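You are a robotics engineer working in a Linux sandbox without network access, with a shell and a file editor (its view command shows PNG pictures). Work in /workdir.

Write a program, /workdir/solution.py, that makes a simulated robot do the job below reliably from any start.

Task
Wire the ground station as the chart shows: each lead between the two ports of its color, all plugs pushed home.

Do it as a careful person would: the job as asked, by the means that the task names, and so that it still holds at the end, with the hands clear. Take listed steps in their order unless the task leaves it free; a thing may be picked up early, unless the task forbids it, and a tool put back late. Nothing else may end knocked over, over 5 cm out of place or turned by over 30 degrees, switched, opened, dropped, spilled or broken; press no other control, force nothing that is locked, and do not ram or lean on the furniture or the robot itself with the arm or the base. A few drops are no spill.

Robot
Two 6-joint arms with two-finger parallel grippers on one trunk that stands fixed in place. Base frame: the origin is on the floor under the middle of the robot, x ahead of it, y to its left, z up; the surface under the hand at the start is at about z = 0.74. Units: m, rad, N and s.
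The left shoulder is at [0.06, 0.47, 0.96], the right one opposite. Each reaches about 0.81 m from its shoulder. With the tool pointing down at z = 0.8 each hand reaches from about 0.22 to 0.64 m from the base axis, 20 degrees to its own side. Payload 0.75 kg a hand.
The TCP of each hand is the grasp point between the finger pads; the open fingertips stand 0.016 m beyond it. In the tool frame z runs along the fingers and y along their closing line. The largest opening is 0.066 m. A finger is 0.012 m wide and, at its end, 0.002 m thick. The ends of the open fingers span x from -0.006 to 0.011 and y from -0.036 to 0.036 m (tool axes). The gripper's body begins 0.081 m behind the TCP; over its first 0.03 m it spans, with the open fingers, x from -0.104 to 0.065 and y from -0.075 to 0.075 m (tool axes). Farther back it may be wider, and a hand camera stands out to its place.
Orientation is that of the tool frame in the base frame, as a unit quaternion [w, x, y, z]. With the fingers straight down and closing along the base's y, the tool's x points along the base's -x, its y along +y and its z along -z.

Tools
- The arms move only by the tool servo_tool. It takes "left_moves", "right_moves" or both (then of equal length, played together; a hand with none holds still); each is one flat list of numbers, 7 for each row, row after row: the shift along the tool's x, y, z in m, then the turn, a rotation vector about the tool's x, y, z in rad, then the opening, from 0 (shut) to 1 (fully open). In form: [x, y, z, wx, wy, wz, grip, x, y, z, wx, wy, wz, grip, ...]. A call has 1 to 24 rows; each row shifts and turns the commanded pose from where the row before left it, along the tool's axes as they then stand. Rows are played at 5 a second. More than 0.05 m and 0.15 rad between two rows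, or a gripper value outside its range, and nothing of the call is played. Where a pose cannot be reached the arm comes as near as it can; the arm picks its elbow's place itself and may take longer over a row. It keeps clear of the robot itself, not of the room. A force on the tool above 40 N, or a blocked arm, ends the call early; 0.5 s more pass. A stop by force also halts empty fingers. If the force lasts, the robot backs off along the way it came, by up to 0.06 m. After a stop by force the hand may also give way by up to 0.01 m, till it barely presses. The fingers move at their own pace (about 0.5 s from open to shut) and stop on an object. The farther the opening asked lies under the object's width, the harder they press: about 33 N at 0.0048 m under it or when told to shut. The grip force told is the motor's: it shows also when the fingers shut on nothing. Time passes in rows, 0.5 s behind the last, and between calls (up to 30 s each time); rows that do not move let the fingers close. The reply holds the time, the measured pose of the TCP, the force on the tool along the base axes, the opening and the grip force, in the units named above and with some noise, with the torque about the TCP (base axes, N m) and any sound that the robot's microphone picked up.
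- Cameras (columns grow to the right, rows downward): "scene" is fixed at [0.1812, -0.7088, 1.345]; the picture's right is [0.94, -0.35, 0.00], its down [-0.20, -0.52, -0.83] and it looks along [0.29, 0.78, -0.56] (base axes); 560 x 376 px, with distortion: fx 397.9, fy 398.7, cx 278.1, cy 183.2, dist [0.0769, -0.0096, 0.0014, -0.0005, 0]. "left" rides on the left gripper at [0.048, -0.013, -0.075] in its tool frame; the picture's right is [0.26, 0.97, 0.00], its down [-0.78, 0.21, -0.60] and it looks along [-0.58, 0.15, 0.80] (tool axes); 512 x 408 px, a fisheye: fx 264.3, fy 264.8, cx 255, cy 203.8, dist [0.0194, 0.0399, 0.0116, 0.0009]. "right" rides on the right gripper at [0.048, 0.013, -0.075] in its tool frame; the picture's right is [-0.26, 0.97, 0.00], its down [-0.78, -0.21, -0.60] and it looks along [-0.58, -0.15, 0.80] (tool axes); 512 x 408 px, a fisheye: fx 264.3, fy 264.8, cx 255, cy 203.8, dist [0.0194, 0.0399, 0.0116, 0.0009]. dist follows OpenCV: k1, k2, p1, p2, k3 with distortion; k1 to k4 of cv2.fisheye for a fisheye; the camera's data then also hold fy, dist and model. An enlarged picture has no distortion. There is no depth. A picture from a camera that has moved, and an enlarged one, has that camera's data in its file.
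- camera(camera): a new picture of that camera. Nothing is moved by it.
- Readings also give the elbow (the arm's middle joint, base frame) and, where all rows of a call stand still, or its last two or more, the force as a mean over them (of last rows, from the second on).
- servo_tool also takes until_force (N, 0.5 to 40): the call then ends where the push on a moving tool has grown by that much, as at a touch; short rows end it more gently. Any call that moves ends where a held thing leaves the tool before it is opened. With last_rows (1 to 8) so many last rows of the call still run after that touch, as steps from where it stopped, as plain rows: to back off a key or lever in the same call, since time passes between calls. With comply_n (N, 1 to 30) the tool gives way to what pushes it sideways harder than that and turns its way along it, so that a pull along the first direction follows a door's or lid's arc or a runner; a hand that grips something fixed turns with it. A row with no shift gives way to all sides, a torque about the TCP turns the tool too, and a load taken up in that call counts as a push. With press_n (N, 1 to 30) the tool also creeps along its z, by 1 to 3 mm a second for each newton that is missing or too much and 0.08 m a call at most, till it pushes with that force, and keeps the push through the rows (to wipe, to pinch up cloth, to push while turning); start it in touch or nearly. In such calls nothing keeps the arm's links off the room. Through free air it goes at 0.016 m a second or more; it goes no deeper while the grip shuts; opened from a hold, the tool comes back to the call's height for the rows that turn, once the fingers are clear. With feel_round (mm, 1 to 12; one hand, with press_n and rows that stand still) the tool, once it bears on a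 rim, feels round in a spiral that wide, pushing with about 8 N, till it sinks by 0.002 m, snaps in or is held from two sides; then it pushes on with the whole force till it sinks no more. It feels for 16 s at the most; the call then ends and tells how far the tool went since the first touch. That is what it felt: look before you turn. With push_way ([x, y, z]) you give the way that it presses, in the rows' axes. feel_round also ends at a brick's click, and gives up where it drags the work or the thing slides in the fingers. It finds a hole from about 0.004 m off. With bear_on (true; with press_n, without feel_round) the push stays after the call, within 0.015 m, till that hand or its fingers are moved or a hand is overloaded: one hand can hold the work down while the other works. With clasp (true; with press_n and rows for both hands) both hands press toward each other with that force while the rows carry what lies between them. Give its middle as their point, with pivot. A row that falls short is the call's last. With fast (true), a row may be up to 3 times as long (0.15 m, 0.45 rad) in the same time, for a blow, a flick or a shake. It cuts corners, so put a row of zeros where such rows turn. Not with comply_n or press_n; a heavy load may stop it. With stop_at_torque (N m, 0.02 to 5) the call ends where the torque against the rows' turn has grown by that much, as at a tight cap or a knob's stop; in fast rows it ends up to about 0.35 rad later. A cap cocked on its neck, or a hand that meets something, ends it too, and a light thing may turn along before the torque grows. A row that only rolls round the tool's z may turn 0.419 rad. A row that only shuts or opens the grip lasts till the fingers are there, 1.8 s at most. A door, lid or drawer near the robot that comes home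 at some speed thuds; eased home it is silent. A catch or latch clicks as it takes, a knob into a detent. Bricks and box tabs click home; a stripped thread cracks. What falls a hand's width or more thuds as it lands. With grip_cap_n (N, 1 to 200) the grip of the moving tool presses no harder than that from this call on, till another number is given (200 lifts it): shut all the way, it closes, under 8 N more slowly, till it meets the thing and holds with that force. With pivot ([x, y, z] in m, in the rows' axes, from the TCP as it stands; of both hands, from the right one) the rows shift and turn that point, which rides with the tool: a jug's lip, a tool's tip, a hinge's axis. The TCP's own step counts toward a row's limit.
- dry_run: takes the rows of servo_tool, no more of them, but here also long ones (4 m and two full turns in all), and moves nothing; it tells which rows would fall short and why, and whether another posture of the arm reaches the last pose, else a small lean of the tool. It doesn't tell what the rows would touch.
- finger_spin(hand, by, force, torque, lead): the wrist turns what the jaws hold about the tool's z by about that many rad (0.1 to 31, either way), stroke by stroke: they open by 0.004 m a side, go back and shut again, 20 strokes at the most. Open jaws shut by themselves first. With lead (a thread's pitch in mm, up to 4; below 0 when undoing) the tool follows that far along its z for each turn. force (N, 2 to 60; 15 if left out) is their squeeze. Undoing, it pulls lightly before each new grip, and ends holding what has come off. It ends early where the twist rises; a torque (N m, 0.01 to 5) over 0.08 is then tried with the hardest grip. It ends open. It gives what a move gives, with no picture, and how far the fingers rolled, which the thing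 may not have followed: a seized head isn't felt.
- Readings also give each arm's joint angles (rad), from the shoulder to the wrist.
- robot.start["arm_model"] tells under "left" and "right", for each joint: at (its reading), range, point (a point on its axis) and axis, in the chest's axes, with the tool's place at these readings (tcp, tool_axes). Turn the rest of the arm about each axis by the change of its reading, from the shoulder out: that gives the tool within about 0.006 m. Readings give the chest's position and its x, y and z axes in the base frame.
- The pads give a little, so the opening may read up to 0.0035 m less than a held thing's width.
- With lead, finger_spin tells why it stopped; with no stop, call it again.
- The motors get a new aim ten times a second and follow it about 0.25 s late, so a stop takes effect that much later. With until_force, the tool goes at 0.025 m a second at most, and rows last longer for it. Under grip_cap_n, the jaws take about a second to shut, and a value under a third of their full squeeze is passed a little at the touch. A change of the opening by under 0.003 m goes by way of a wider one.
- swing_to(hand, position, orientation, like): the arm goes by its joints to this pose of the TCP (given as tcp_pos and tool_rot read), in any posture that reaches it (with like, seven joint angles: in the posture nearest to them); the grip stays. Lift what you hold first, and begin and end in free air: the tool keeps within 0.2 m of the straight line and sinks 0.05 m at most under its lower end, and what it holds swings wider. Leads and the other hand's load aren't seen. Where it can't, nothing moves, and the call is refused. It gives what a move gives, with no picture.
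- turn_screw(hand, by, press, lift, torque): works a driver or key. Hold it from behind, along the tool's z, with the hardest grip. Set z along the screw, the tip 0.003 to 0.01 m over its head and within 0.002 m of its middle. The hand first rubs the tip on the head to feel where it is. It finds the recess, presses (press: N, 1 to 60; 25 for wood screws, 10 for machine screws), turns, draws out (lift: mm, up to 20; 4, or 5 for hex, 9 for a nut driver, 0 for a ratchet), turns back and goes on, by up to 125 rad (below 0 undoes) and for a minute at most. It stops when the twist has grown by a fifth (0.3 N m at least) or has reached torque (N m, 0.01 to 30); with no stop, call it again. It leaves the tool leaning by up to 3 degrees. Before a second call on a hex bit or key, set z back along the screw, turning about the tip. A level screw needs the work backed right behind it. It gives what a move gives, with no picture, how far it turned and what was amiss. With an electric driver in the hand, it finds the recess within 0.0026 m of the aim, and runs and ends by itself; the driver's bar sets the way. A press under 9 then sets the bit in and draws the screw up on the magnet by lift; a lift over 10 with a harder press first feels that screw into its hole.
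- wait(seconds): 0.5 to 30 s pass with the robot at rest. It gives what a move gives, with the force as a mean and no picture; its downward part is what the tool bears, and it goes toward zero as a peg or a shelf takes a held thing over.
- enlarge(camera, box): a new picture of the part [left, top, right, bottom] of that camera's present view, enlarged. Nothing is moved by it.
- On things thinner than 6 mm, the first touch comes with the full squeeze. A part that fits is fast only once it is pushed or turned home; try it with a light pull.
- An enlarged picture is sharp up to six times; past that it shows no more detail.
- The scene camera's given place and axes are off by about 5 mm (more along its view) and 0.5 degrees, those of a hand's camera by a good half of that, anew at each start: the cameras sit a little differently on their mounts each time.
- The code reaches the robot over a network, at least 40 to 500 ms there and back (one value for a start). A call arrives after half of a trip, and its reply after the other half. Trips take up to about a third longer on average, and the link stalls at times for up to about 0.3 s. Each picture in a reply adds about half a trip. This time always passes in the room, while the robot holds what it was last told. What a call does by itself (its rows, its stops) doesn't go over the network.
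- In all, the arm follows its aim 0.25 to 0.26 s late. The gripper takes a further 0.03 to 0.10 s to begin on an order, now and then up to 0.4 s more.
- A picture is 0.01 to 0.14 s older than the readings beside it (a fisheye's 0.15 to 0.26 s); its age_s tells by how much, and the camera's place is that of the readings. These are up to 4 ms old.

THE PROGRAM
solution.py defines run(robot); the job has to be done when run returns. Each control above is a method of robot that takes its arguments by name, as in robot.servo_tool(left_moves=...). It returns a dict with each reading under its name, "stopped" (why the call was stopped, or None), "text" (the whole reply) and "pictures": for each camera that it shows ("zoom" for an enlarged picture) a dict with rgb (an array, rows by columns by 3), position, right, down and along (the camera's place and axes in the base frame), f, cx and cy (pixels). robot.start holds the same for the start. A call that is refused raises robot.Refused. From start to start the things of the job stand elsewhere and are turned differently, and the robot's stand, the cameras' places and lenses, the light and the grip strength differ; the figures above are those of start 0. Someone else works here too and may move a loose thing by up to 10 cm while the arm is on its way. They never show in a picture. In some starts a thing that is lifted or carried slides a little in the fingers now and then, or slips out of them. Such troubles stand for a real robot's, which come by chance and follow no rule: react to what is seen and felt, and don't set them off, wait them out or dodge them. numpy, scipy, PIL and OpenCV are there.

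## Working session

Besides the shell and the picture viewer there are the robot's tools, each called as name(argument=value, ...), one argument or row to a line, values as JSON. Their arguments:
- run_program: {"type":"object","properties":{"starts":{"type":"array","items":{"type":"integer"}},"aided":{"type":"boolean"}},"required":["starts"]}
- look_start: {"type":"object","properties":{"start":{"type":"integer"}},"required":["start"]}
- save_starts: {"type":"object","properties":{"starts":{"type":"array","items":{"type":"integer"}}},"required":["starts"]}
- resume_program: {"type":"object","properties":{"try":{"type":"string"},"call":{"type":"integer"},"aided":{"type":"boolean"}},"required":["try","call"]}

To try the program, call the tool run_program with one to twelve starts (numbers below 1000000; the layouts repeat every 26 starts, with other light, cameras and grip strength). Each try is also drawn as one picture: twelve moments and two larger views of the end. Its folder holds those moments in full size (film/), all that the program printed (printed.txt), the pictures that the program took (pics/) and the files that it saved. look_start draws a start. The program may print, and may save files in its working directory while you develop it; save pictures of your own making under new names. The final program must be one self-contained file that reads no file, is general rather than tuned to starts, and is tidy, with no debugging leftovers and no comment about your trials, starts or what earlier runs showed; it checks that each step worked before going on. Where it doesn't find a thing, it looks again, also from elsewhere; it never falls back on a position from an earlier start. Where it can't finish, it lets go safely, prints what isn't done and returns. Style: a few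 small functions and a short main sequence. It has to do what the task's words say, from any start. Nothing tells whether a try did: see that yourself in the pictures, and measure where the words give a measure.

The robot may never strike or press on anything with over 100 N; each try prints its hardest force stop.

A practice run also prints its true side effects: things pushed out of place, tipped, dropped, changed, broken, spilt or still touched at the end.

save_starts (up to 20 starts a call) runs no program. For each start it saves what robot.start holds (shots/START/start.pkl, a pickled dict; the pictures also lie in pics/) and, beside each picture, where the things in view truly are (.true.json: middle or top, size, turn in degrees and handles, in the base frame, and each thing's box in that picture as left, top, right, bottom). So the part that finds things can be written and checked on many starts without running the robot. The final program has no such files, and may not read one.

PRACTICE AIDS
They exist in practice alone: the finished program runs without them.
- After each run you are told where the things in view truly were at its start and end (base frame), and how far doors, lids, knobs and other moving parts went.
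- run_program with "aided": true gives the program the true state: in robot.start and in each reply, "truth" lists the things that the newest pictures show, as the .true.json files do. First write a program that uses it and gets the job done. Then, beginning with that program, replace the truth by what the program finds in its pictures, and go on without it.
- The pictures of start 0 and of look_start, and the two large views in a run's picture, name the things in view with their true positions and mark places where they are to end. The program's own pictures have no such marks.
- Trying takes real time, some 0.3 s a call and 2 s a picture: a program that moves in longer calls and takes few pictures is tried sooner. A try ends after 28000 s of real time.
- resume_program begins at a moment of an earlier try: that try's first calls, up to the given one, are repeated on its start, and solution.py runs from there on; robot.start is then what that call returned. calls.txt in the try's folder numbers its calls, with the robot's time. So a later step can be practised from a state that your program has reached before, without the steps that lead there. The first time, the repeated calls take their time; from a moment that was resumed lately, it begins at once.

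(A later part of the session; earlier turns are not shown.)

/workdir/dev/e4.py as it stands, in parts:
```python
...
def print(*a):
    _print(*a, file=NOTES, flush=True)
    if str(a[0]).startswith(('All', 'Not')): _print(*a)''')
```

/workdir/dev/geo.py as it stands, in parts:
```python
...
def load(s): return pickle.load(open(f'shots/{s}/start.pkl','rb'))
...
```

View /workdir/v/g.png

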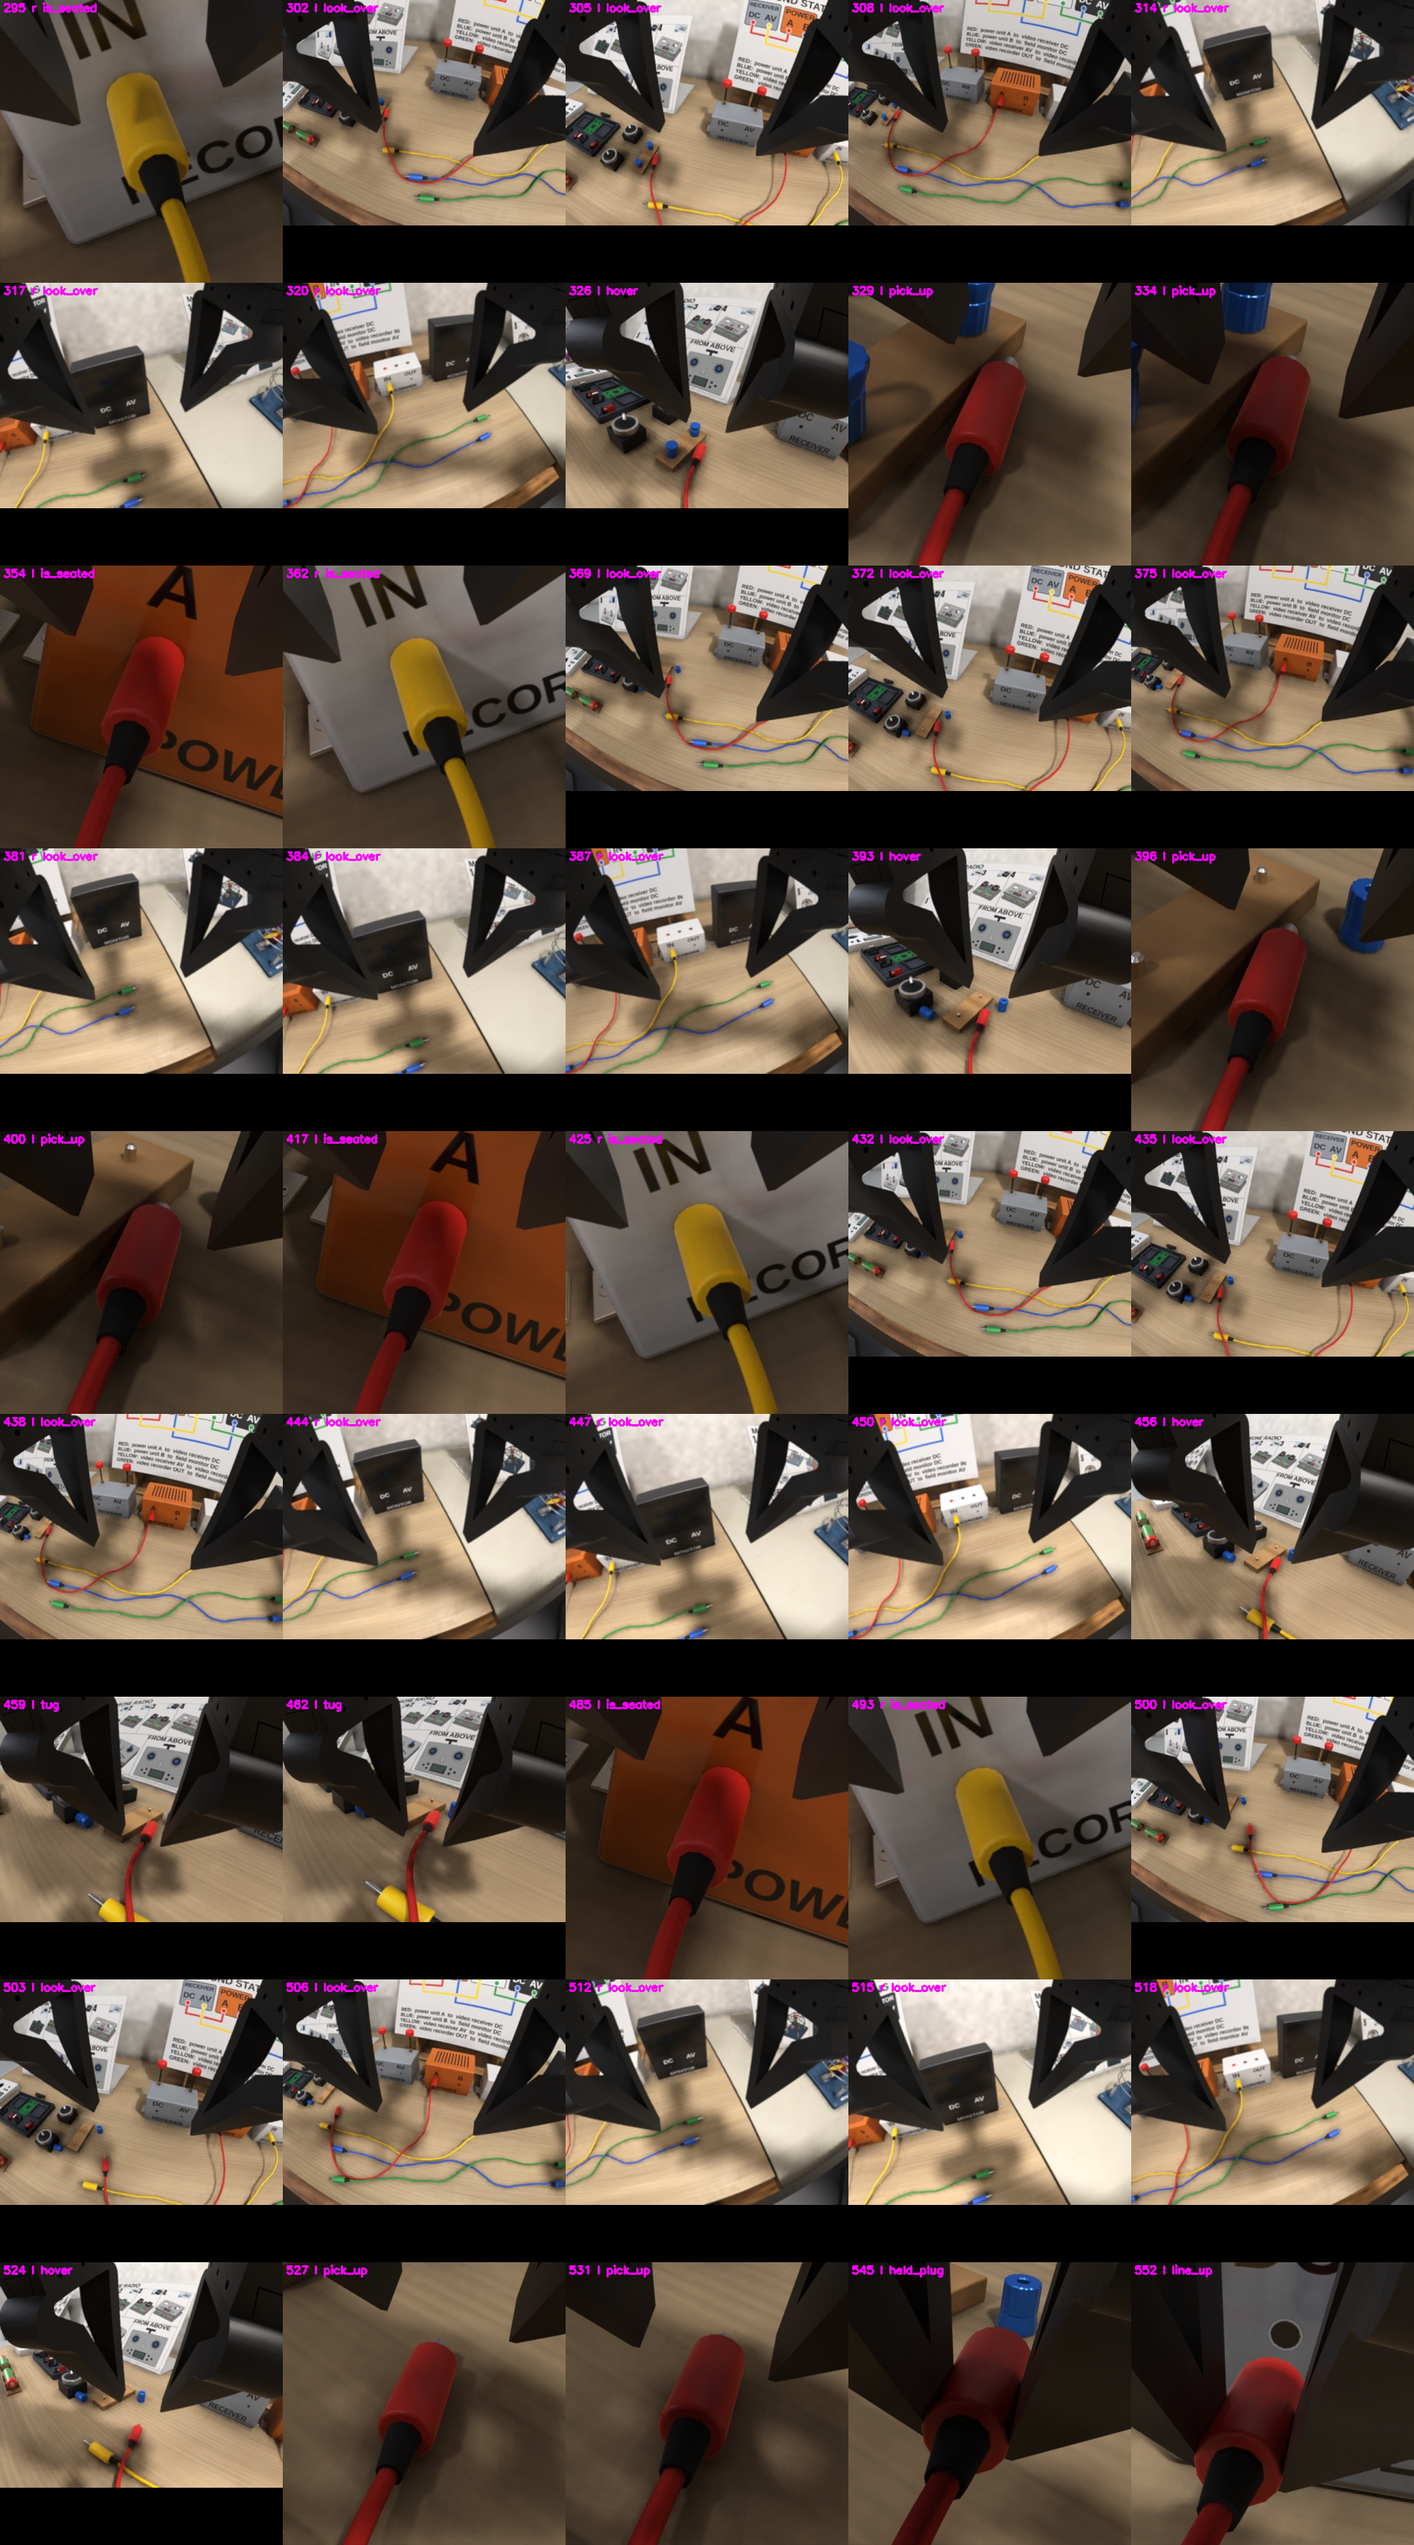

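```bash
cd /workdir; python3 - <<'E'
import json,glob,collections,numpy as np
D=collections.defaultdict(list)
for s in range(26):
    seen={}
    for f in glob.glob(f'shots/{s}/pics/*.true.json'):
        T=json.load(open(f))
        T=T if isinstance(T,list) else T.get('things',T)
        for t in T:
            seen[(t['name'],tuple(np.round(t.get('centre',t.get('top',[0,0,0])),2)))]=t
    pb=[t for t in seen.values() if 'peg' in t['name']]
    if s==0:
        for t in seen.values(): print({k:v for k,v in t.items() if k!='box'})
    off=pb[0]['centre'][1]-0.415 if pb else None
    print(s,off and round(off,3),[(t['name'][:3],t['centre'][0],round(t['centre'][1]-off,3)) for t in seen.values() if 'plug' in t['name']] if pb else None)
E
```

```text
{'name': 'red lead', 'centre': [0.43, 0.129, 0.744], 'corners': [[0.37, -0.083, 0.746], [0.37, -0.083, 0.746], [0.487, 0.342, 0.746], [0.487, 0.342, 0.746]], 'top_z': 0.746}
{'name': 'red plug', 'centre': [0.488, 0.363, 0.746], 'size': [0.013, 0.013, 0.046], 'yaw': 177.0, 'tilt': 90, 'foot_top_z': [0.738, 0.754]}
{'name': 'red plug', 'centre': [0.369, -0.104, 0.746], 'size': [0.013, 0.013, 0.046], 'yaw': 178.0, 'tilt': 90, 'foot_top_z': [0.738, 0.754]}
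{'name': 'blue lead', 'centre': [0.315, -0.03, 0.743], 'corners': [[0.304, -0.257, 0.746], [0.304, -0.257, 0.746], [0.329, 0.197, 0.746], [0.329, 0.197, 0.746]], 'top_z': 0.746}
{'name': 'blue plug', 'centre': [0.33, 0.217, 0.746], 'size': [0.013, 0.013, 0.046], 'yaw': 177.0, 'tilt': 90, 'foot_top_z': [0.738, 0.754]}
{'name': 'blue plug', 'centre': [0.303, -0.277, 0.746], 'size': [0.013, 0.013, 0.046], 'yaw': 177.0, 'tilt': 90, 'foot_top_z': [0.738, 0.754]}
{'name': 'yellow lead', 'centre': [0.439, -0.002, 0.743], 'corners': [[0.418, 0.224, 0.746], [0.457, -0.228, 0.746], [0.457, -0.228, 0.746], [0.418, 0.224, 0.746]], 'top_z': 0.746}
{'name': 'yellow plug', 'centre': [0.417, 0.247, 0.746], 'size': [0.013, 0.013, 0.05], 'yaw': -179.0, 'tilt': 90, 'foot_top_z': [0.738, 0.754]}
{'name': 'yellow plug', 'centre': [0.458, -0.251, 0.746], 'size': [0.013, 0.013, 0.05], 'yaw': -176.0, 'tilt': 90, 'foot_top_z': [0.738, 0.754]}
{'name': 'green lead', 'centre': [0.284, 0.059, 0.743], 'corners': [[0.259, -0.167, 0.746], [0.259, -0.167, 0.746], [0.308, 0.285, 0.746], [0.308, 0.285, 0.746]], 'top_z': 0.746}
{'name': 'green plug', 'centre': [0.311, 0.308, 0.746], 'size': [0.013, 0.013, 0.05], 'yaw': 174.0, 'tilt': 90, 'foot_top_z': [0.738, 0.754]}
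{'name': 'green plug', 'centre': [0.256, -0.189, 0.746], 'size': [0.013, 0.013, 0.05], 'yaw': 174.0, 'tilt': 90, 'foot_top_z': [0.738, 0.754]}
{'name': 'blue stick end', 'centre': [0.395, 0.415, 0.759], 'size': [0.014, 0.014, 0.018], 'yaw': -90.0, 'tilt': 0, 'foot_top_z': [0.75, 0.768]}
{'name': 'blue stick end', 'centre': [0.445, 0.415, 0.759], 'size': [0.014, 0.014, 0.018], 'yaw': -90.0, 'tilt': 0, 'foot_top_z': [0.75, 0.768]}
{'name': 'peg block', 'centre': [0.42, 0.415, 0.747], 'size': [0.028, 0.08, 0.015], 'yaw': -90.0, 'tilt': 0, 'foot_top_z': [0.74, 0.755]}
{'name': 'wiring chart', 'centre': [0.706, 0.129, 0.923], 'size': [0.42, 0.143, 0.367], 'yaw': -89.0, 'tilt': 0, 'foot_top_z': [0.74, 1.107]}
0 0.0 [('red', 0.488, 0.363), ('red', 0.369, -0.104), ('blu', 0.33, 0.217), ('blu', 0.303, -0.277), ('yel', 0.417, 0.247), ('yel', 0.458, -0.251), ('gre', 0.311, 0.308), ('gre', 0.256, -0.189)]
1 0.0 [('red', 0.291, 0.364), ('red', 0.377, -0.113), ('blu', 0.313, 0.225), ('blu', 0.357, -0.243), ('yel', 0.477, 0.272), ('yel', 0.436, -0.226), ('gre', 0.248, 0.25), ('gre', 0.236, -0.25)]
2 None None
3 0.05 [('red', 0.45, 0.358), ('red', 0.367, -0.13), ('blu', 0.34, 0.214), ('blu', 0.379, -0.28), ('yel', 0.473, 0.265), ('yel', 0.446, -0.234), ('gre', 0.315, 0.318), ('gre', 0.289, -0.182)]
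4 0.0 [('red', 0.444, 0.335), ('red', 0.389, -0.159), ('blu', 0.299, 0.263), ('blu', 0.317, -0.221), ('yel', 0.319, 0.338), ('yel', 0.433, -0.147), ('gre', 0.289, 0.184), ('gre', 0.305, -0.309)]
5 0.0 [('red', 0.423, 0.313), ('red', 0.496, -0.173), ('blu', 0.339, 0.312), ('blu', 0.324, -0.183), ('yel', 0.515, 0.209), ('yel', 0.394, -0.276), ('gre', 0.275, 0.35), ('gre', 0.278, -0.15)]
6 0.05 [('red', 0.481, 0.3), ('red', 0.372, -0.183), ('blu', 0.362, 0.304), ('blu', 0.332, -0.19), ('yel', 0.498, 0.19), ('yel', 0.384, -0.297), ('gre', 0.281, 0.279), ('gre', 0.272, -0.221)]
7 0.0 [('red', 0.491, 0.275), ('red', 0.394, -0.201), ('blu', 0.345, 0.359), ('blu', 0.419, -0.132), ('yel', 0.415, 0.22), ('yel', 0.487, -0.274), ('gre', 0.272, 0.345), ('gre', 0.274, -0.155)]
8 0.0 [('red', 0.296, 0.371), ('red', 0.348, -0.122), ('blu', 0.333, 0.246), ('blu', 0.324, -0.248), ('yel', 0.39, 0.208), ('yel', 0.451, -0.288), ('gre', 0.245, 0.188), ('gre', 0.251, -0.312)]
9 0.0 [('red', 0.364, 0.327), ('red', 0.468, -0.157), ('blu', 0.236, 0.34), ('blu', 0.281, -0.152), ('yel', 0.49, 0.273), ('yel', 0.395, -0.218), ('gre', 0.284, 0.254), ('gre', 0.251, -0.237)]
10 None None
11 0.0 [('red', 0.369, 0.281), ('red', 0.377, -0.214), ('blu', 0.34, 0.349), ('blu', 0.392, -0.144), ('yel', 0.5, 0.323), ('yel', 0.446, -0.174), ('gre', 0.274, 0.199), ('gre', 0.325, -0.298)]
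12 0.0 [('red', 0.374, 0.352), ('red', 0.507, -0.127), ('blu', 0.46, 0.219), ('blu', 0.36, -0.244), ('yel', 0.405, 0.27), ('yel', 0.465, -0.224), ('gre', 0.343, 0.24), ('gre', 0.287, -0.257)]
13 -0.05 [('red', 0.317, 0.32), ('red', 0.381, -0.169), ('blu', 0.424, 0.334), ('blu', 0.313, -0.144), ('yel', 0.411, 0.207), ('yel', 0.419, -0.293), ('gre', 0.241, 0.222), ('gre', 0.304, -0.274)]
14 -0.1 [('red', 0.467, 0.261), ('red', 0.369, -0.221), ('blu', 0.485, 0.183), ('blu', 0.367, -0.294), ('yel', 0.406, 0.232), ('yel', 0.456, -0.265), ('gre', 0.308, 0.294), ('gre', 0.284, -0.205)]
15 0.05 [('red', 0.287, 0.392), ('red', 0.385, -0.094), ('blu', 0.306, 0.231), ('blu', 0.322, -0.264), ('yel', 0.49, 0.227), ('yel', 0.392, -0.263), ('gre', 0.233, 0.316), ('gre', 0.24, -0.184)]
16 0.1 [('red', 0.333, 0.307), ('red', 0.368, -0.187), ('blu', 0.296, 0.19), ('blu', 0.363, -0.301), ('yel', 0.401, 0.301), ('yel', 0.424, -0.199), ('gre', 0.281, 0.373), ('gre', 0.262, -0.127)]
17 0.0 [('red', 0.479, 0.281), ('red', 0.374, -0.171), ('blu', 0.394, 0.338), ('blu', 0.317, -0.151), ('yel', 0.426, 0.237), ('yel', 0.417, -0.263), ('gre', 0.282, 0.321), ('gre', 0.269, -0.179)]
18 -0.1 [('red', 0.49, 0.316), ('red', 0.445, -0.173), ('blu', 0.467, 0.209), ('blu', 0.351, -0.263), ('yel', 0.321, 0.298), ('yel', 0.461, -0.177), ('gre', 0.227, 0.233), ('gre', 0.225, -0.267)]
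19 0.0 [('red', 0.418, 0.311), ('red', 0.487, -0.179), ('blu', 0.295, 0.274), ('blu', 0.332, -0.212), ('yel', 0.336, 0.326), ('yel', 0.43, -0.165), ('gre', 0.261, 0.244), ('gre', 0.378, -0.232)]
20 0.1 [('red', 0.515, 0.33), ('red', 0.473, -0.164), ('blu', 0.33, 0.262), ('blu', 0.348, -0.233), ('yel', 0.455, 0.288), ('yel', 0.389, -0.208), ('gre', 0.245, 0.252), ('gre', 0.291, -0.246)]
21 0.0 [('red', 0.406, 0.31), ('red', 0.463, -0.18), ('blu', 0.304, 0.259), ('blu', 0.31, -0.236), ('yel', 0.513, 0.24), ('yel', 0.402, -0.244), ('gre', 0.235, 0.284), ('gre', 0.275, -0.214)]
22 None None
23 None None
24 0.0 [('red', 0.303, 0.341), ('red', 0.396, -0.146), ('blu', 0.325, 0.181), ('blu', 0.28, -0.312), ('yel', 0.495, 0.299), ('yel', 0.448, -0.198), ('gre', 0.247, 0.257), ('gre', 0.243, -0.243)]
25 0.05 [('red', 0.308, 0.315), ('red', 0.398, -0.17), ('blu', 0.44, 0.321), ('blu', 0.333, -0.16), ('yel', 0.456, 0.196), ('yel', 0.366, -0.289), ('gre', 0.242, 0.207), ('gre', 0.233, -0.293)]
```

```bash
cd /workdir; python3 dev/show.py 5 380 022_start48 960 1135; grep -n "seated\|handle" runs/022_start48/notes.txt | sed -n 1,80p | cut -c1-150
```

```text
10: 101 handle colour=red at=[0.484 0.210 0.747] port=RECEIVERDC arm=None awkward=True crowded=False
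17: 150 handle colour=red at=[0.484 0.213 0.747] port=RECEIVERDC arm=left awkward=False crowded=False
27: 206 handle colour=red at=[0.433 0.217 0.747] port=RECEIVERDC arm=left awkward=True crowded=False
31: 237 handle colour=red at=[0.433 0.217 0.747] port=RECEIVERDC arm=left awkward=False crowded=False
63: 298 seated port=RECEIVERDC off=[1.6 -0.4 0.3]
64: 326 handle colour=yellow at=[0.448 -0.229 0.747] port=RECORDERIN arm=right awkward=False crowded=False
89: 376 seated port=RECORDERIN off=[1.7 -0.3 0.1]
90: 404 handle colour=red at=[0.408 -0.086 0.747] port=POWERA arm=left awkward=False crowded=False
119: 462 seated port=POWERA off=[1.2 -1.5 1.4]
120: 490 handle colour=yellow at=[0.446 0.307 0.746] port=RECEIVERAV arm=None awkward=True crowded=True
132: 523 seated port=RECEIVERDC off=[1.6 -0.4 0.4]
134: 528 seated port=POWERA off=[1.1 -1.6 1.5]
136: 536 seated port=RECORDERIN off=[3.2 -0.6 -1.5]
137: 564 handle colour=yellow at=[0.401 0.332 0.746] port=RECEIVERAV arm=left awkward=True crowded=True
145: 596 seated port=RECEIVERDC off=[1.5 -0.5 0.5]
147: 601 seated port=POWERA off=[1.0 -1.4 1.4]
149: 609 seated port=RECORDERIN off=[3.2 -0.3 -1.3]
150: 637 handle colour=yellow at=[0.343 0.238 0.747] port=RECEIVERAV arm=left awkward=False crowded=False
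176: 688 seated port=RECEIVERAV off=[2.4 -0.8 -0.8]
177: 716 handle colour=blue at=[0.389 -0.122 0.746] port=MONITORDC arm=right awkward=False crowded=False
203: 778 seated port=MONITORDC off=[-0.2 0.5 1.8]
204: 806 handle colour=green at=[0.351 -0.070 0.746] port=MONITORAV arm=right awkward=False crowded=False
235: 873 seated port=MONITORAV off=[-0.3 0.7 1.6]
236: 901 handle colour=blue at=[0.308 0.238 0.746] port=POWERB arm=left awkward=False crowded=False
261: 949 seated port=POWERB off=[-0.1 -1.0 0.6]
262: 977 handle colour=green at=[0.331 0.189 0.746] port=RECORDEROUT arm=left awkward=False crowded=False
288:1028 seated port=RECORDEROUT off=[1.0 -0.1 -0.8]
290:1036 seated port=RECEIVERDC off=[-0.6 -3.5 0.8]
292:1041 seated port=RECEIVERAV off=[2.6 -0.8 -1.6]
294:1046 seated port=POWERA off=None
296:1049 seated port=POWERA off=None
298:1052 seated port=POWERA off=None
300:1057 seated port=POWERB off=[-1.1 -1.7 1.1]
302:1062 seated port=RECORDEROUT off=[0.6 -0.0 -0.4]
304:1070 seated port=RECORDERIN off=[3.0 -1.0 -1.3]
306:1075 seated port=MONITORDC off=[-0.7 0.6 1.7]
308:1080 seated port=MONITORAV off=[-0.7 0.5 1.6]
309:1108 handle colour=red at=[0.471 0.024 0.747] port=POWERA arm=None awkward=True crowded=True
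312:1112 seated port=RECEIVERDC off=[-0.7 -3.4 0.6]
314:1117 seated port=RECEIVERAV off=[2.6 -0.9 -1.4]
316:1122 seated port=POWERA off=None
318:1125 seated port=POWERA off=None
320:1128 seated port=POWERA off=None
322:1133 seated port=POWERB off=[-1.1 -1.7 1.0]
324:1138 seated port=RECORDEROUT off=[0.7 -0.1 -0.8]
326:1146 seated port=RECORDERIN off=[2.8 -1.0 -1.3]
328:1151 seated port=MONITORDC off=[-0.5 0.6 1.9]
330:1156 seated port=MONITORAV off=[-0.9 0.6 1.6]
331:1184 handle colour=red at=[0.470 0.024 0.747] port=POWERA arm=None awkward=True crowded=True
334:1188 seated port=RECEIVERDC off=[-0.8 -3.3 0.6]
336:1193 seated port=RECEIVERAV off=[2.8 -0.9 -1.3]
338:1198 seated port=POWERA off=None
340:1201 seated port=POWERA off=None
342:1204 seated port=POWERA off=None
344:1209 seated port=POWERB off=[-0.9 -1.7 1.0]
346:1214 seated port=RECORDEROUT off=[0.7 -0.3 -0.8]
348:1222 seated port=RECORDERIN off=[3.5 -0.8 -1.9]
350:1227 seated port=MONITORDC off=[-0.3 0.6 1.7]
352:1232 seated port=MONITORAV off=[-0.9 0.8 1.7]
353:1260 handle colour=red at=[0.471 0.024 0.747] port=POWERA arm=None awkward=True crowded=True
356:1264 seated port=RECEIVERDC off=[-0.4 -3.5 0.7]
358:1269 seated port=RECEIVERAV off=[2.5 -0.9 -1.4]
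360:1274 seated port=POWERA off=None
362:1277 seated port=POWERA off=None
364:1280 seated port=POWERA off=None
366:1285 seated port=POWERB off=[-0.8 -1.4 0.8]
368:1290 seated port=RECORDEROUT off=[0.7 -0.2 -0.6]
370:1298 seated port=RECORDERIN off=[3.0 -1.1 -1.0]
372:1303 seated port=MONITORDC off=[-0.9 0.8 2.1]
374:1308 seated port=MONITORAV off=[-0.7 0.7 1.8]
375:1336 handle colour=red at=[0.470 0.024 0.747] port=POWERA arm=None awkward=True crowded=True
378:1340 seated port=RECEIVERDC off=[-0.5 -3.5 0.6]
380:1345 seated port=RECEIVERAV off=[2.7 -0.9 -1.4]
382:1350 seated port=POWERA off=None
384:1353 seated port=POWERA off=None
386:1356 seated port=POWERA off=None
388:1361 seated port=POWERB off=[-1.2 -1.8 1.2]
390:1366 seated port=RECORDEROUT off=[0.8 -0.0 -0.6]
392:1374 seated port=RECORDERIN off=[3.4 -1.1 -1.7]
394:1379 seated port=MONITORDC off=[-0.8 0.5 1.7]
```

View /workdir/v/g.png

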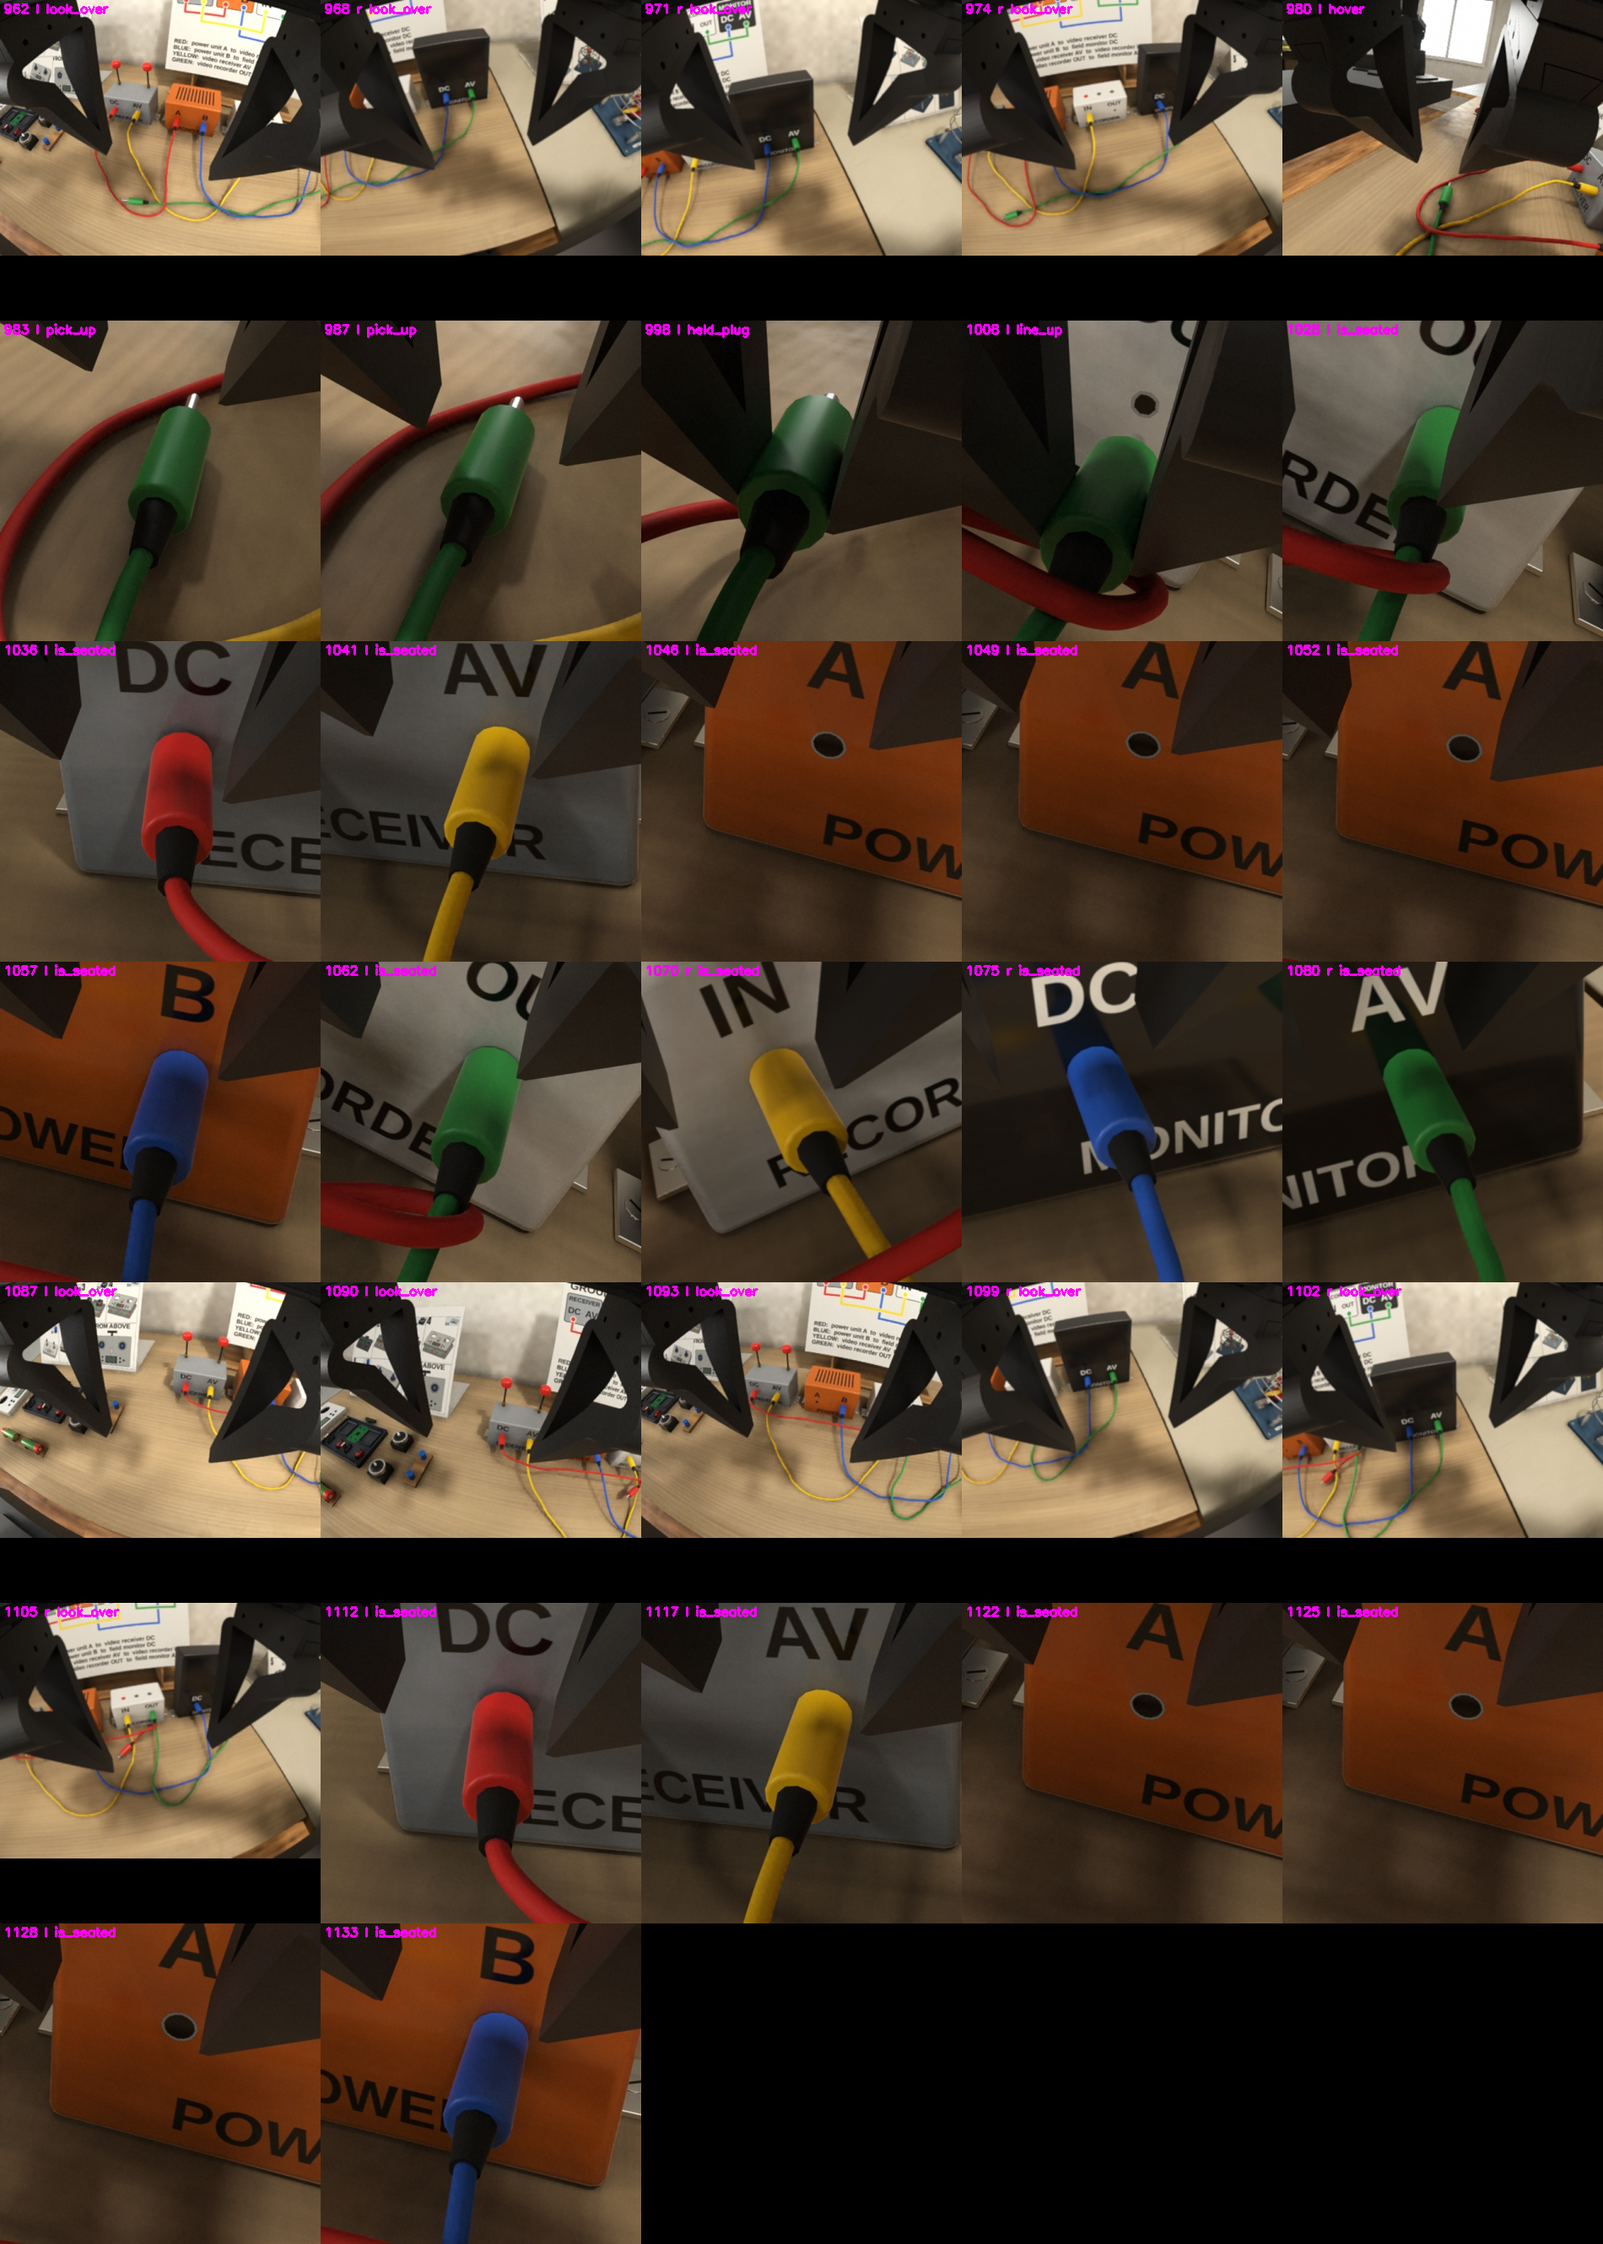

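```bash
cd /workdir; python3 dev/show.py 5 380 022_start49 360 520; sed -n '/^ 372/,/^ 575/p' runs/022_start49/notes.txt | cut -c1-170
```

```text
 372 handle colour=blue at=[0.394 0.309 0.746] port=POWERB arm=left awkward=False crowded=False
 378   fit q=0.91 tool=[14.3 -5.5 -43.1] yaw_pitch=[1.7 -0.1] w=26.00 true=([0.425, 0.311, 0.746], 177.0, 90)
 381   fit q=0.91 tool=[0.8 -4.3 -15.4] yaw_pitch=[-0.0 -0.1] w=26.00 true=([0.425, 0.311, 0.746], 177.0, 90)
 384   down at=[-0.1 0.4 3.0] turn=[0.3 0.3 -0.1] F=[-3.5 1.3 6.9]
 385   down at=[-0.1 0.3 3.0] turn=[0.4 0.4 -0.1] F=[-2.3 0.7 7.1]
 386   down at=[-0.1 0.2 2.9] turn=[0.5 0.3 -0.1] F=[-5.9 2.3 13.1]
 389  shut at=[-0.6 -0.0 2.5] slant=-0.00 w=11.00
 392   fit q=0.76 tool=[0.9 0.4 -2.1] yaw_pitch=[0.7 0.6] w=11.00 true=([0.422, 0.302, 0.777], -180.0, 91)
 399   fit q=0.76 tool=[1.3 0.8 -2.2] yaw_pitch=[0.7 0.1] w=11.00 true=([0.492, 0.054, 0.779], 93.0, 93)
 399 line score=0.86 turn=[-0.0 3.4 3.7] off=[-1.8 -3.4 1.1] hole=[0.0 -2.4 -1.4]
 403   fit q=0.75 tool=[1.2 0.2 -2.4] yaw_pitch=[0.5 0.2] w=11.00 true=([0.489, 0.054, 0.78], 90.0, 90)
 403 line score=0.91 turn=[0.0 0.1 0.2] off=[1.9 -2.8 -2.4] hole=[0.0 -4.4 -3.0]
 404 before err=[-10.6 1.3 -0.8] F[-1.3 2.5 0.4] w11.0  true [0.498, 0.057, 0.777] 89.0 90
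 405 before err=[-7.6 -0.8 0.5] F[-2.7 2.7 0.7] w11.0  true [0.501, 0.055, 0.778] 90.0 90
 406 before err=[-6.0 0.1 -0.2] F[-2.8 3.4 -0.2] w11.0  true [0.503, 0.056, 0.777] 90.0 90
 407 before err=[-2.6 -0.9 -0.0] F[-2.8 2.2 0.0] w11.0  true [0.506, 0.055, 0.778] 90.0 90
 408 push err=[-1.3 -1.2 -0.5] push=0.00 F[-3.8 2.5 1.2] w11.0  true [0.508, 0.055, 0.777] 90.0 90
 409 push err=[-1.0 -1.7 -0.1] push=0.00 F[-2.9 2.5 1.1] w11.0  true [0.508, 0.055, 0.778] 90.0 90
 410 push err=[-0.5 -2.1 0.2] push=2.50 F[-9.0 5.6 3.0] w11.0  true [0.508, 0.054, 0.778] 90.0 90
 411 push err=[-0.2 -2.2 -0.0] push=5.00 F[-12.2 7.3 4.4] w11.0  true [0.509, 0.054, 0.778] 91.0 91
 412 push err=[-0.0 -2.2 0.1] push=7.50 F[-12.8 5.6 1.1] w11.0  true [0.509, 0.054, 0.779] 91.0 91
 418   fit q=0.73 tool=[1.6 0.3 -1.9] yaw_pitch=[0.2 1.4] w=11.00 true=([0.493, 0.056, 0.778], 93.0, 91)
 418 line score=0.82 turn=[-0.1 1.2 0.1] off=[-1.9 -4.7 0.0] hole=[0.0 -4.4 -2.4]
 419 before err=[-9.7 -0.4 2.2] F[-2.7 1.9 0.1] w11.0  true [0.499, 0.056, 0.78] 91.0 90
 420 before err=[-9.0 -0.1 0.0] F[-3.0 3.3 0.7] w10.7  true [0.5, 0.056, 0.778] 91.0 90
 421 before err=[-4.4 -0.5 -0.5] F[-3.5 3.1 0.9] w10.7  true [0.504, 0.056, 0.777] 91.0 90
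 422 before err=[-2.4 -0.4 0.5] F[-2.5 2.6 0.6] w10.7  true [0.507, 0.056, 0.779] 90.0 90
 423 push err=[-0.5 -1.8 1.1] push=0.00 F[-5.0 3.2 2.5] w10.7  true [0.508, 0.055, 0.779] 93.0 91
 424 push err=[0.3 -1.8 1.0] push=0.00 F[-5.9 5.3 2.7] w10.7  true [0.509, 0.055, 0.779] 93.0 92
 425 push err=[0.9 -1.8 1.0] push=2.50 F[-7.5 4.9 2.0] w10.7  true [0.51, 0.055, 0.779] 93.0 92
 426 push err=[1.9 -1.8 0.8] push=5.00 F[-8.5 5.4 2.5] w10.7  true [0.511, 0.055, 0.779] 94.0 92
 427 push err=[3.4 -1.8 0.4] push=7.50 F[-10.9 4.9 1.0] w10.7  true [0.512, 0.055, 0.779] 94.0 92
 428 push err=[3.9 -1.8 0.4] push=7.50 F[-14.8 8.7 3.3] w10.7  true [0.513, 0.055, 0.779] 94.0 92
 429 push err=[7.7 -1.7 0.5] push=10.00 F[-13.1 7.0 2.1] w10.7 snap true [0.517, 0.055, 0.779] 95.0 92
 430 push err=[7.8 -2.2 0.3] push=10.00 F[-19.3 9.9 5.1] w10.7  true [0.517, 0.055, 0.779] 95.0 92
 435   fit q=0.91 tool=[5.3 -0.5 -26.6] yaw_pitch=[-0.6 2.3] w=25.70 true=([0.517, 0.055, 0.779], 94.0, 92)
 435 seated port=POWERB off=[-5.8 -7.0 -1.1]
 438   fit q=0.91 tool=[6.7 -3.3 -33.6] yaw_pitch=[-0.8 2.7] w=25.70 true=([0.517, 0.055, 0.779], 94.0, 92)
 438 seated port=POWERB off=[-6.5 -7.5 -1.0]
 441   fit q=0.91 tool=[15.2 0.4 -26.6] yaw_pitch=[-0.3 2.7] w=25.70 true=([0.517, 0.055, 0.779], 94.0, 92)
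 441 seated port=POWERB off=[-5.8 -6.8 -1.1]
the blue plug did not snap into POWER B
 449   fit q=0.89 tool=[13.6 0.8 -43.3] yaw_pitch=[-0.9 1.6] w=25.70 true=([0.519, 0.21, 0.78], -90.0, 90)
 449 seated port=RECEIVERAV off=[-2.3 -4.7 -4.9]
 454   fit q=0.91 tool=[7.1 1.0 -38.7] yaw_pitch=[-0.8 2.1] w=25.70 true=([0.517, 0.055, 0.779], 94.0, 92)
 454 seated port=POWERB off=[-6.2 -7.1 -0.6]
 457   fit q=0.91 tool=[8.5 -1.7 -39.8] yaw_pitch=[-0.8 2.7] w=25.70 true=([0.517, 0.055, 0.779], 94.0, 92)
 457 seated port=POWERB off=[-6.5 -7.6 -0.8]
 460   fit q=0.91 tool=[13.8 -0.3 -31.5] yaw_pitch=[-0.6 2.4] w=25.70 true=([0.517, 0.055, 0.779], 94.0, 92)
 460 seated port=POWERB off=[-6.2 -7.0 -0.7]
 468   fit q=0.91 tool=[16.5 -0.8 -41.3] yaw_pitch=[-0.9 2.9] w=26.00 true=([0.519, -0.04, 0.78], 91.0, 90)
 468 seated port=RECORDERIN off=[1.5 3.9 -2.3]
 496 handle colour=blue at=[0.508 0.068 0.746] port=POWERB arm=left awkward=True crowded=True
 496 plan cost=0.18 n=667
 496 tug arm=left at=[0.458 0.068 0.746] angles=[-10.5 0.0 30.0] end=[0.340 0.080 0.746]
 512   down at=[-0.5 0.9 2.5] turn=[0.2 -0.0 -0.1] F=[-0.9 1.7 1.6]
 513   down at=[-0.8 0.9 0.5] turn=[0.3 0.1 0.1] F=[-1.5 1.3 0.8]
 514   down at=[-0.1 1.2 -0.5] turn=[0.1 -0.2 0.0] F=[0.4 0.9 0.6]
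 515   down at=[0.1 1.2 -0.6] turn=[0.1 -0.2 0.0] F=[-5.4 3.6 6.6]
 516   down at=[0.2 1.1 -0.6] turn=[0.1 -0.2 -0.1] F=[-5.9 5.5 7.9]
 519  shut at=[0.0 0.4 -1.4] slant=-0.00 w=0.00
the fingers missed the blue lead
 528   fit q=0.91 tool=[13.1 -0.2 -42.3] yaw_pitch=[-0.7 1.1] w=26.00 true=([0.519, 0.21, 0.78], -90.0, 90)
 528 seated port=RECEIVERAV off=[-2.6 -4.5 -4.9]
 533   fit q=0.91 tool=[6.0 2.3 -41.6] yaw_pitch=[-3.7 -2.1] w=26.00 true=([0.515, 0.056, 0.781], 82.0, 88)
 533 seated port=POWERB off=[-8.2 -6.4 0.3]
 536   fit q=0.91 tool=[6.0 0.9 -44.5] yaw_pitch=[-3.8 -1.8] w=26.00 true=([0.515, 0.056, 0.781], 82.0, 88)
 536 seated port=POWERB off=[-8.6 -6.6 0.4]
 539   fit q=0.91 tool=[12.0 0.7 -33.1] yaw_pitch=[-3.6 -1.7] w=26.00 true=([0.515, 0.056, 0.781], 82.0, 88)
 539 seated port=POWERB off=[-8.1 -6.2 0.4]
 547   fit q=0.91 tool=[15.5 -0.6 -40.9] yaw_pitch=[-0.9 2.6] w=26.00 true=([0.519, -0.04, 0.78], 91.0, 90)
 547 seated port=RECORDERIN off=[1.5 3.6 -2.5]
 575 handle colour=blue at=[0.507 0.069 0.746] port=POWERB arm=left awkward=True crowded=True
```

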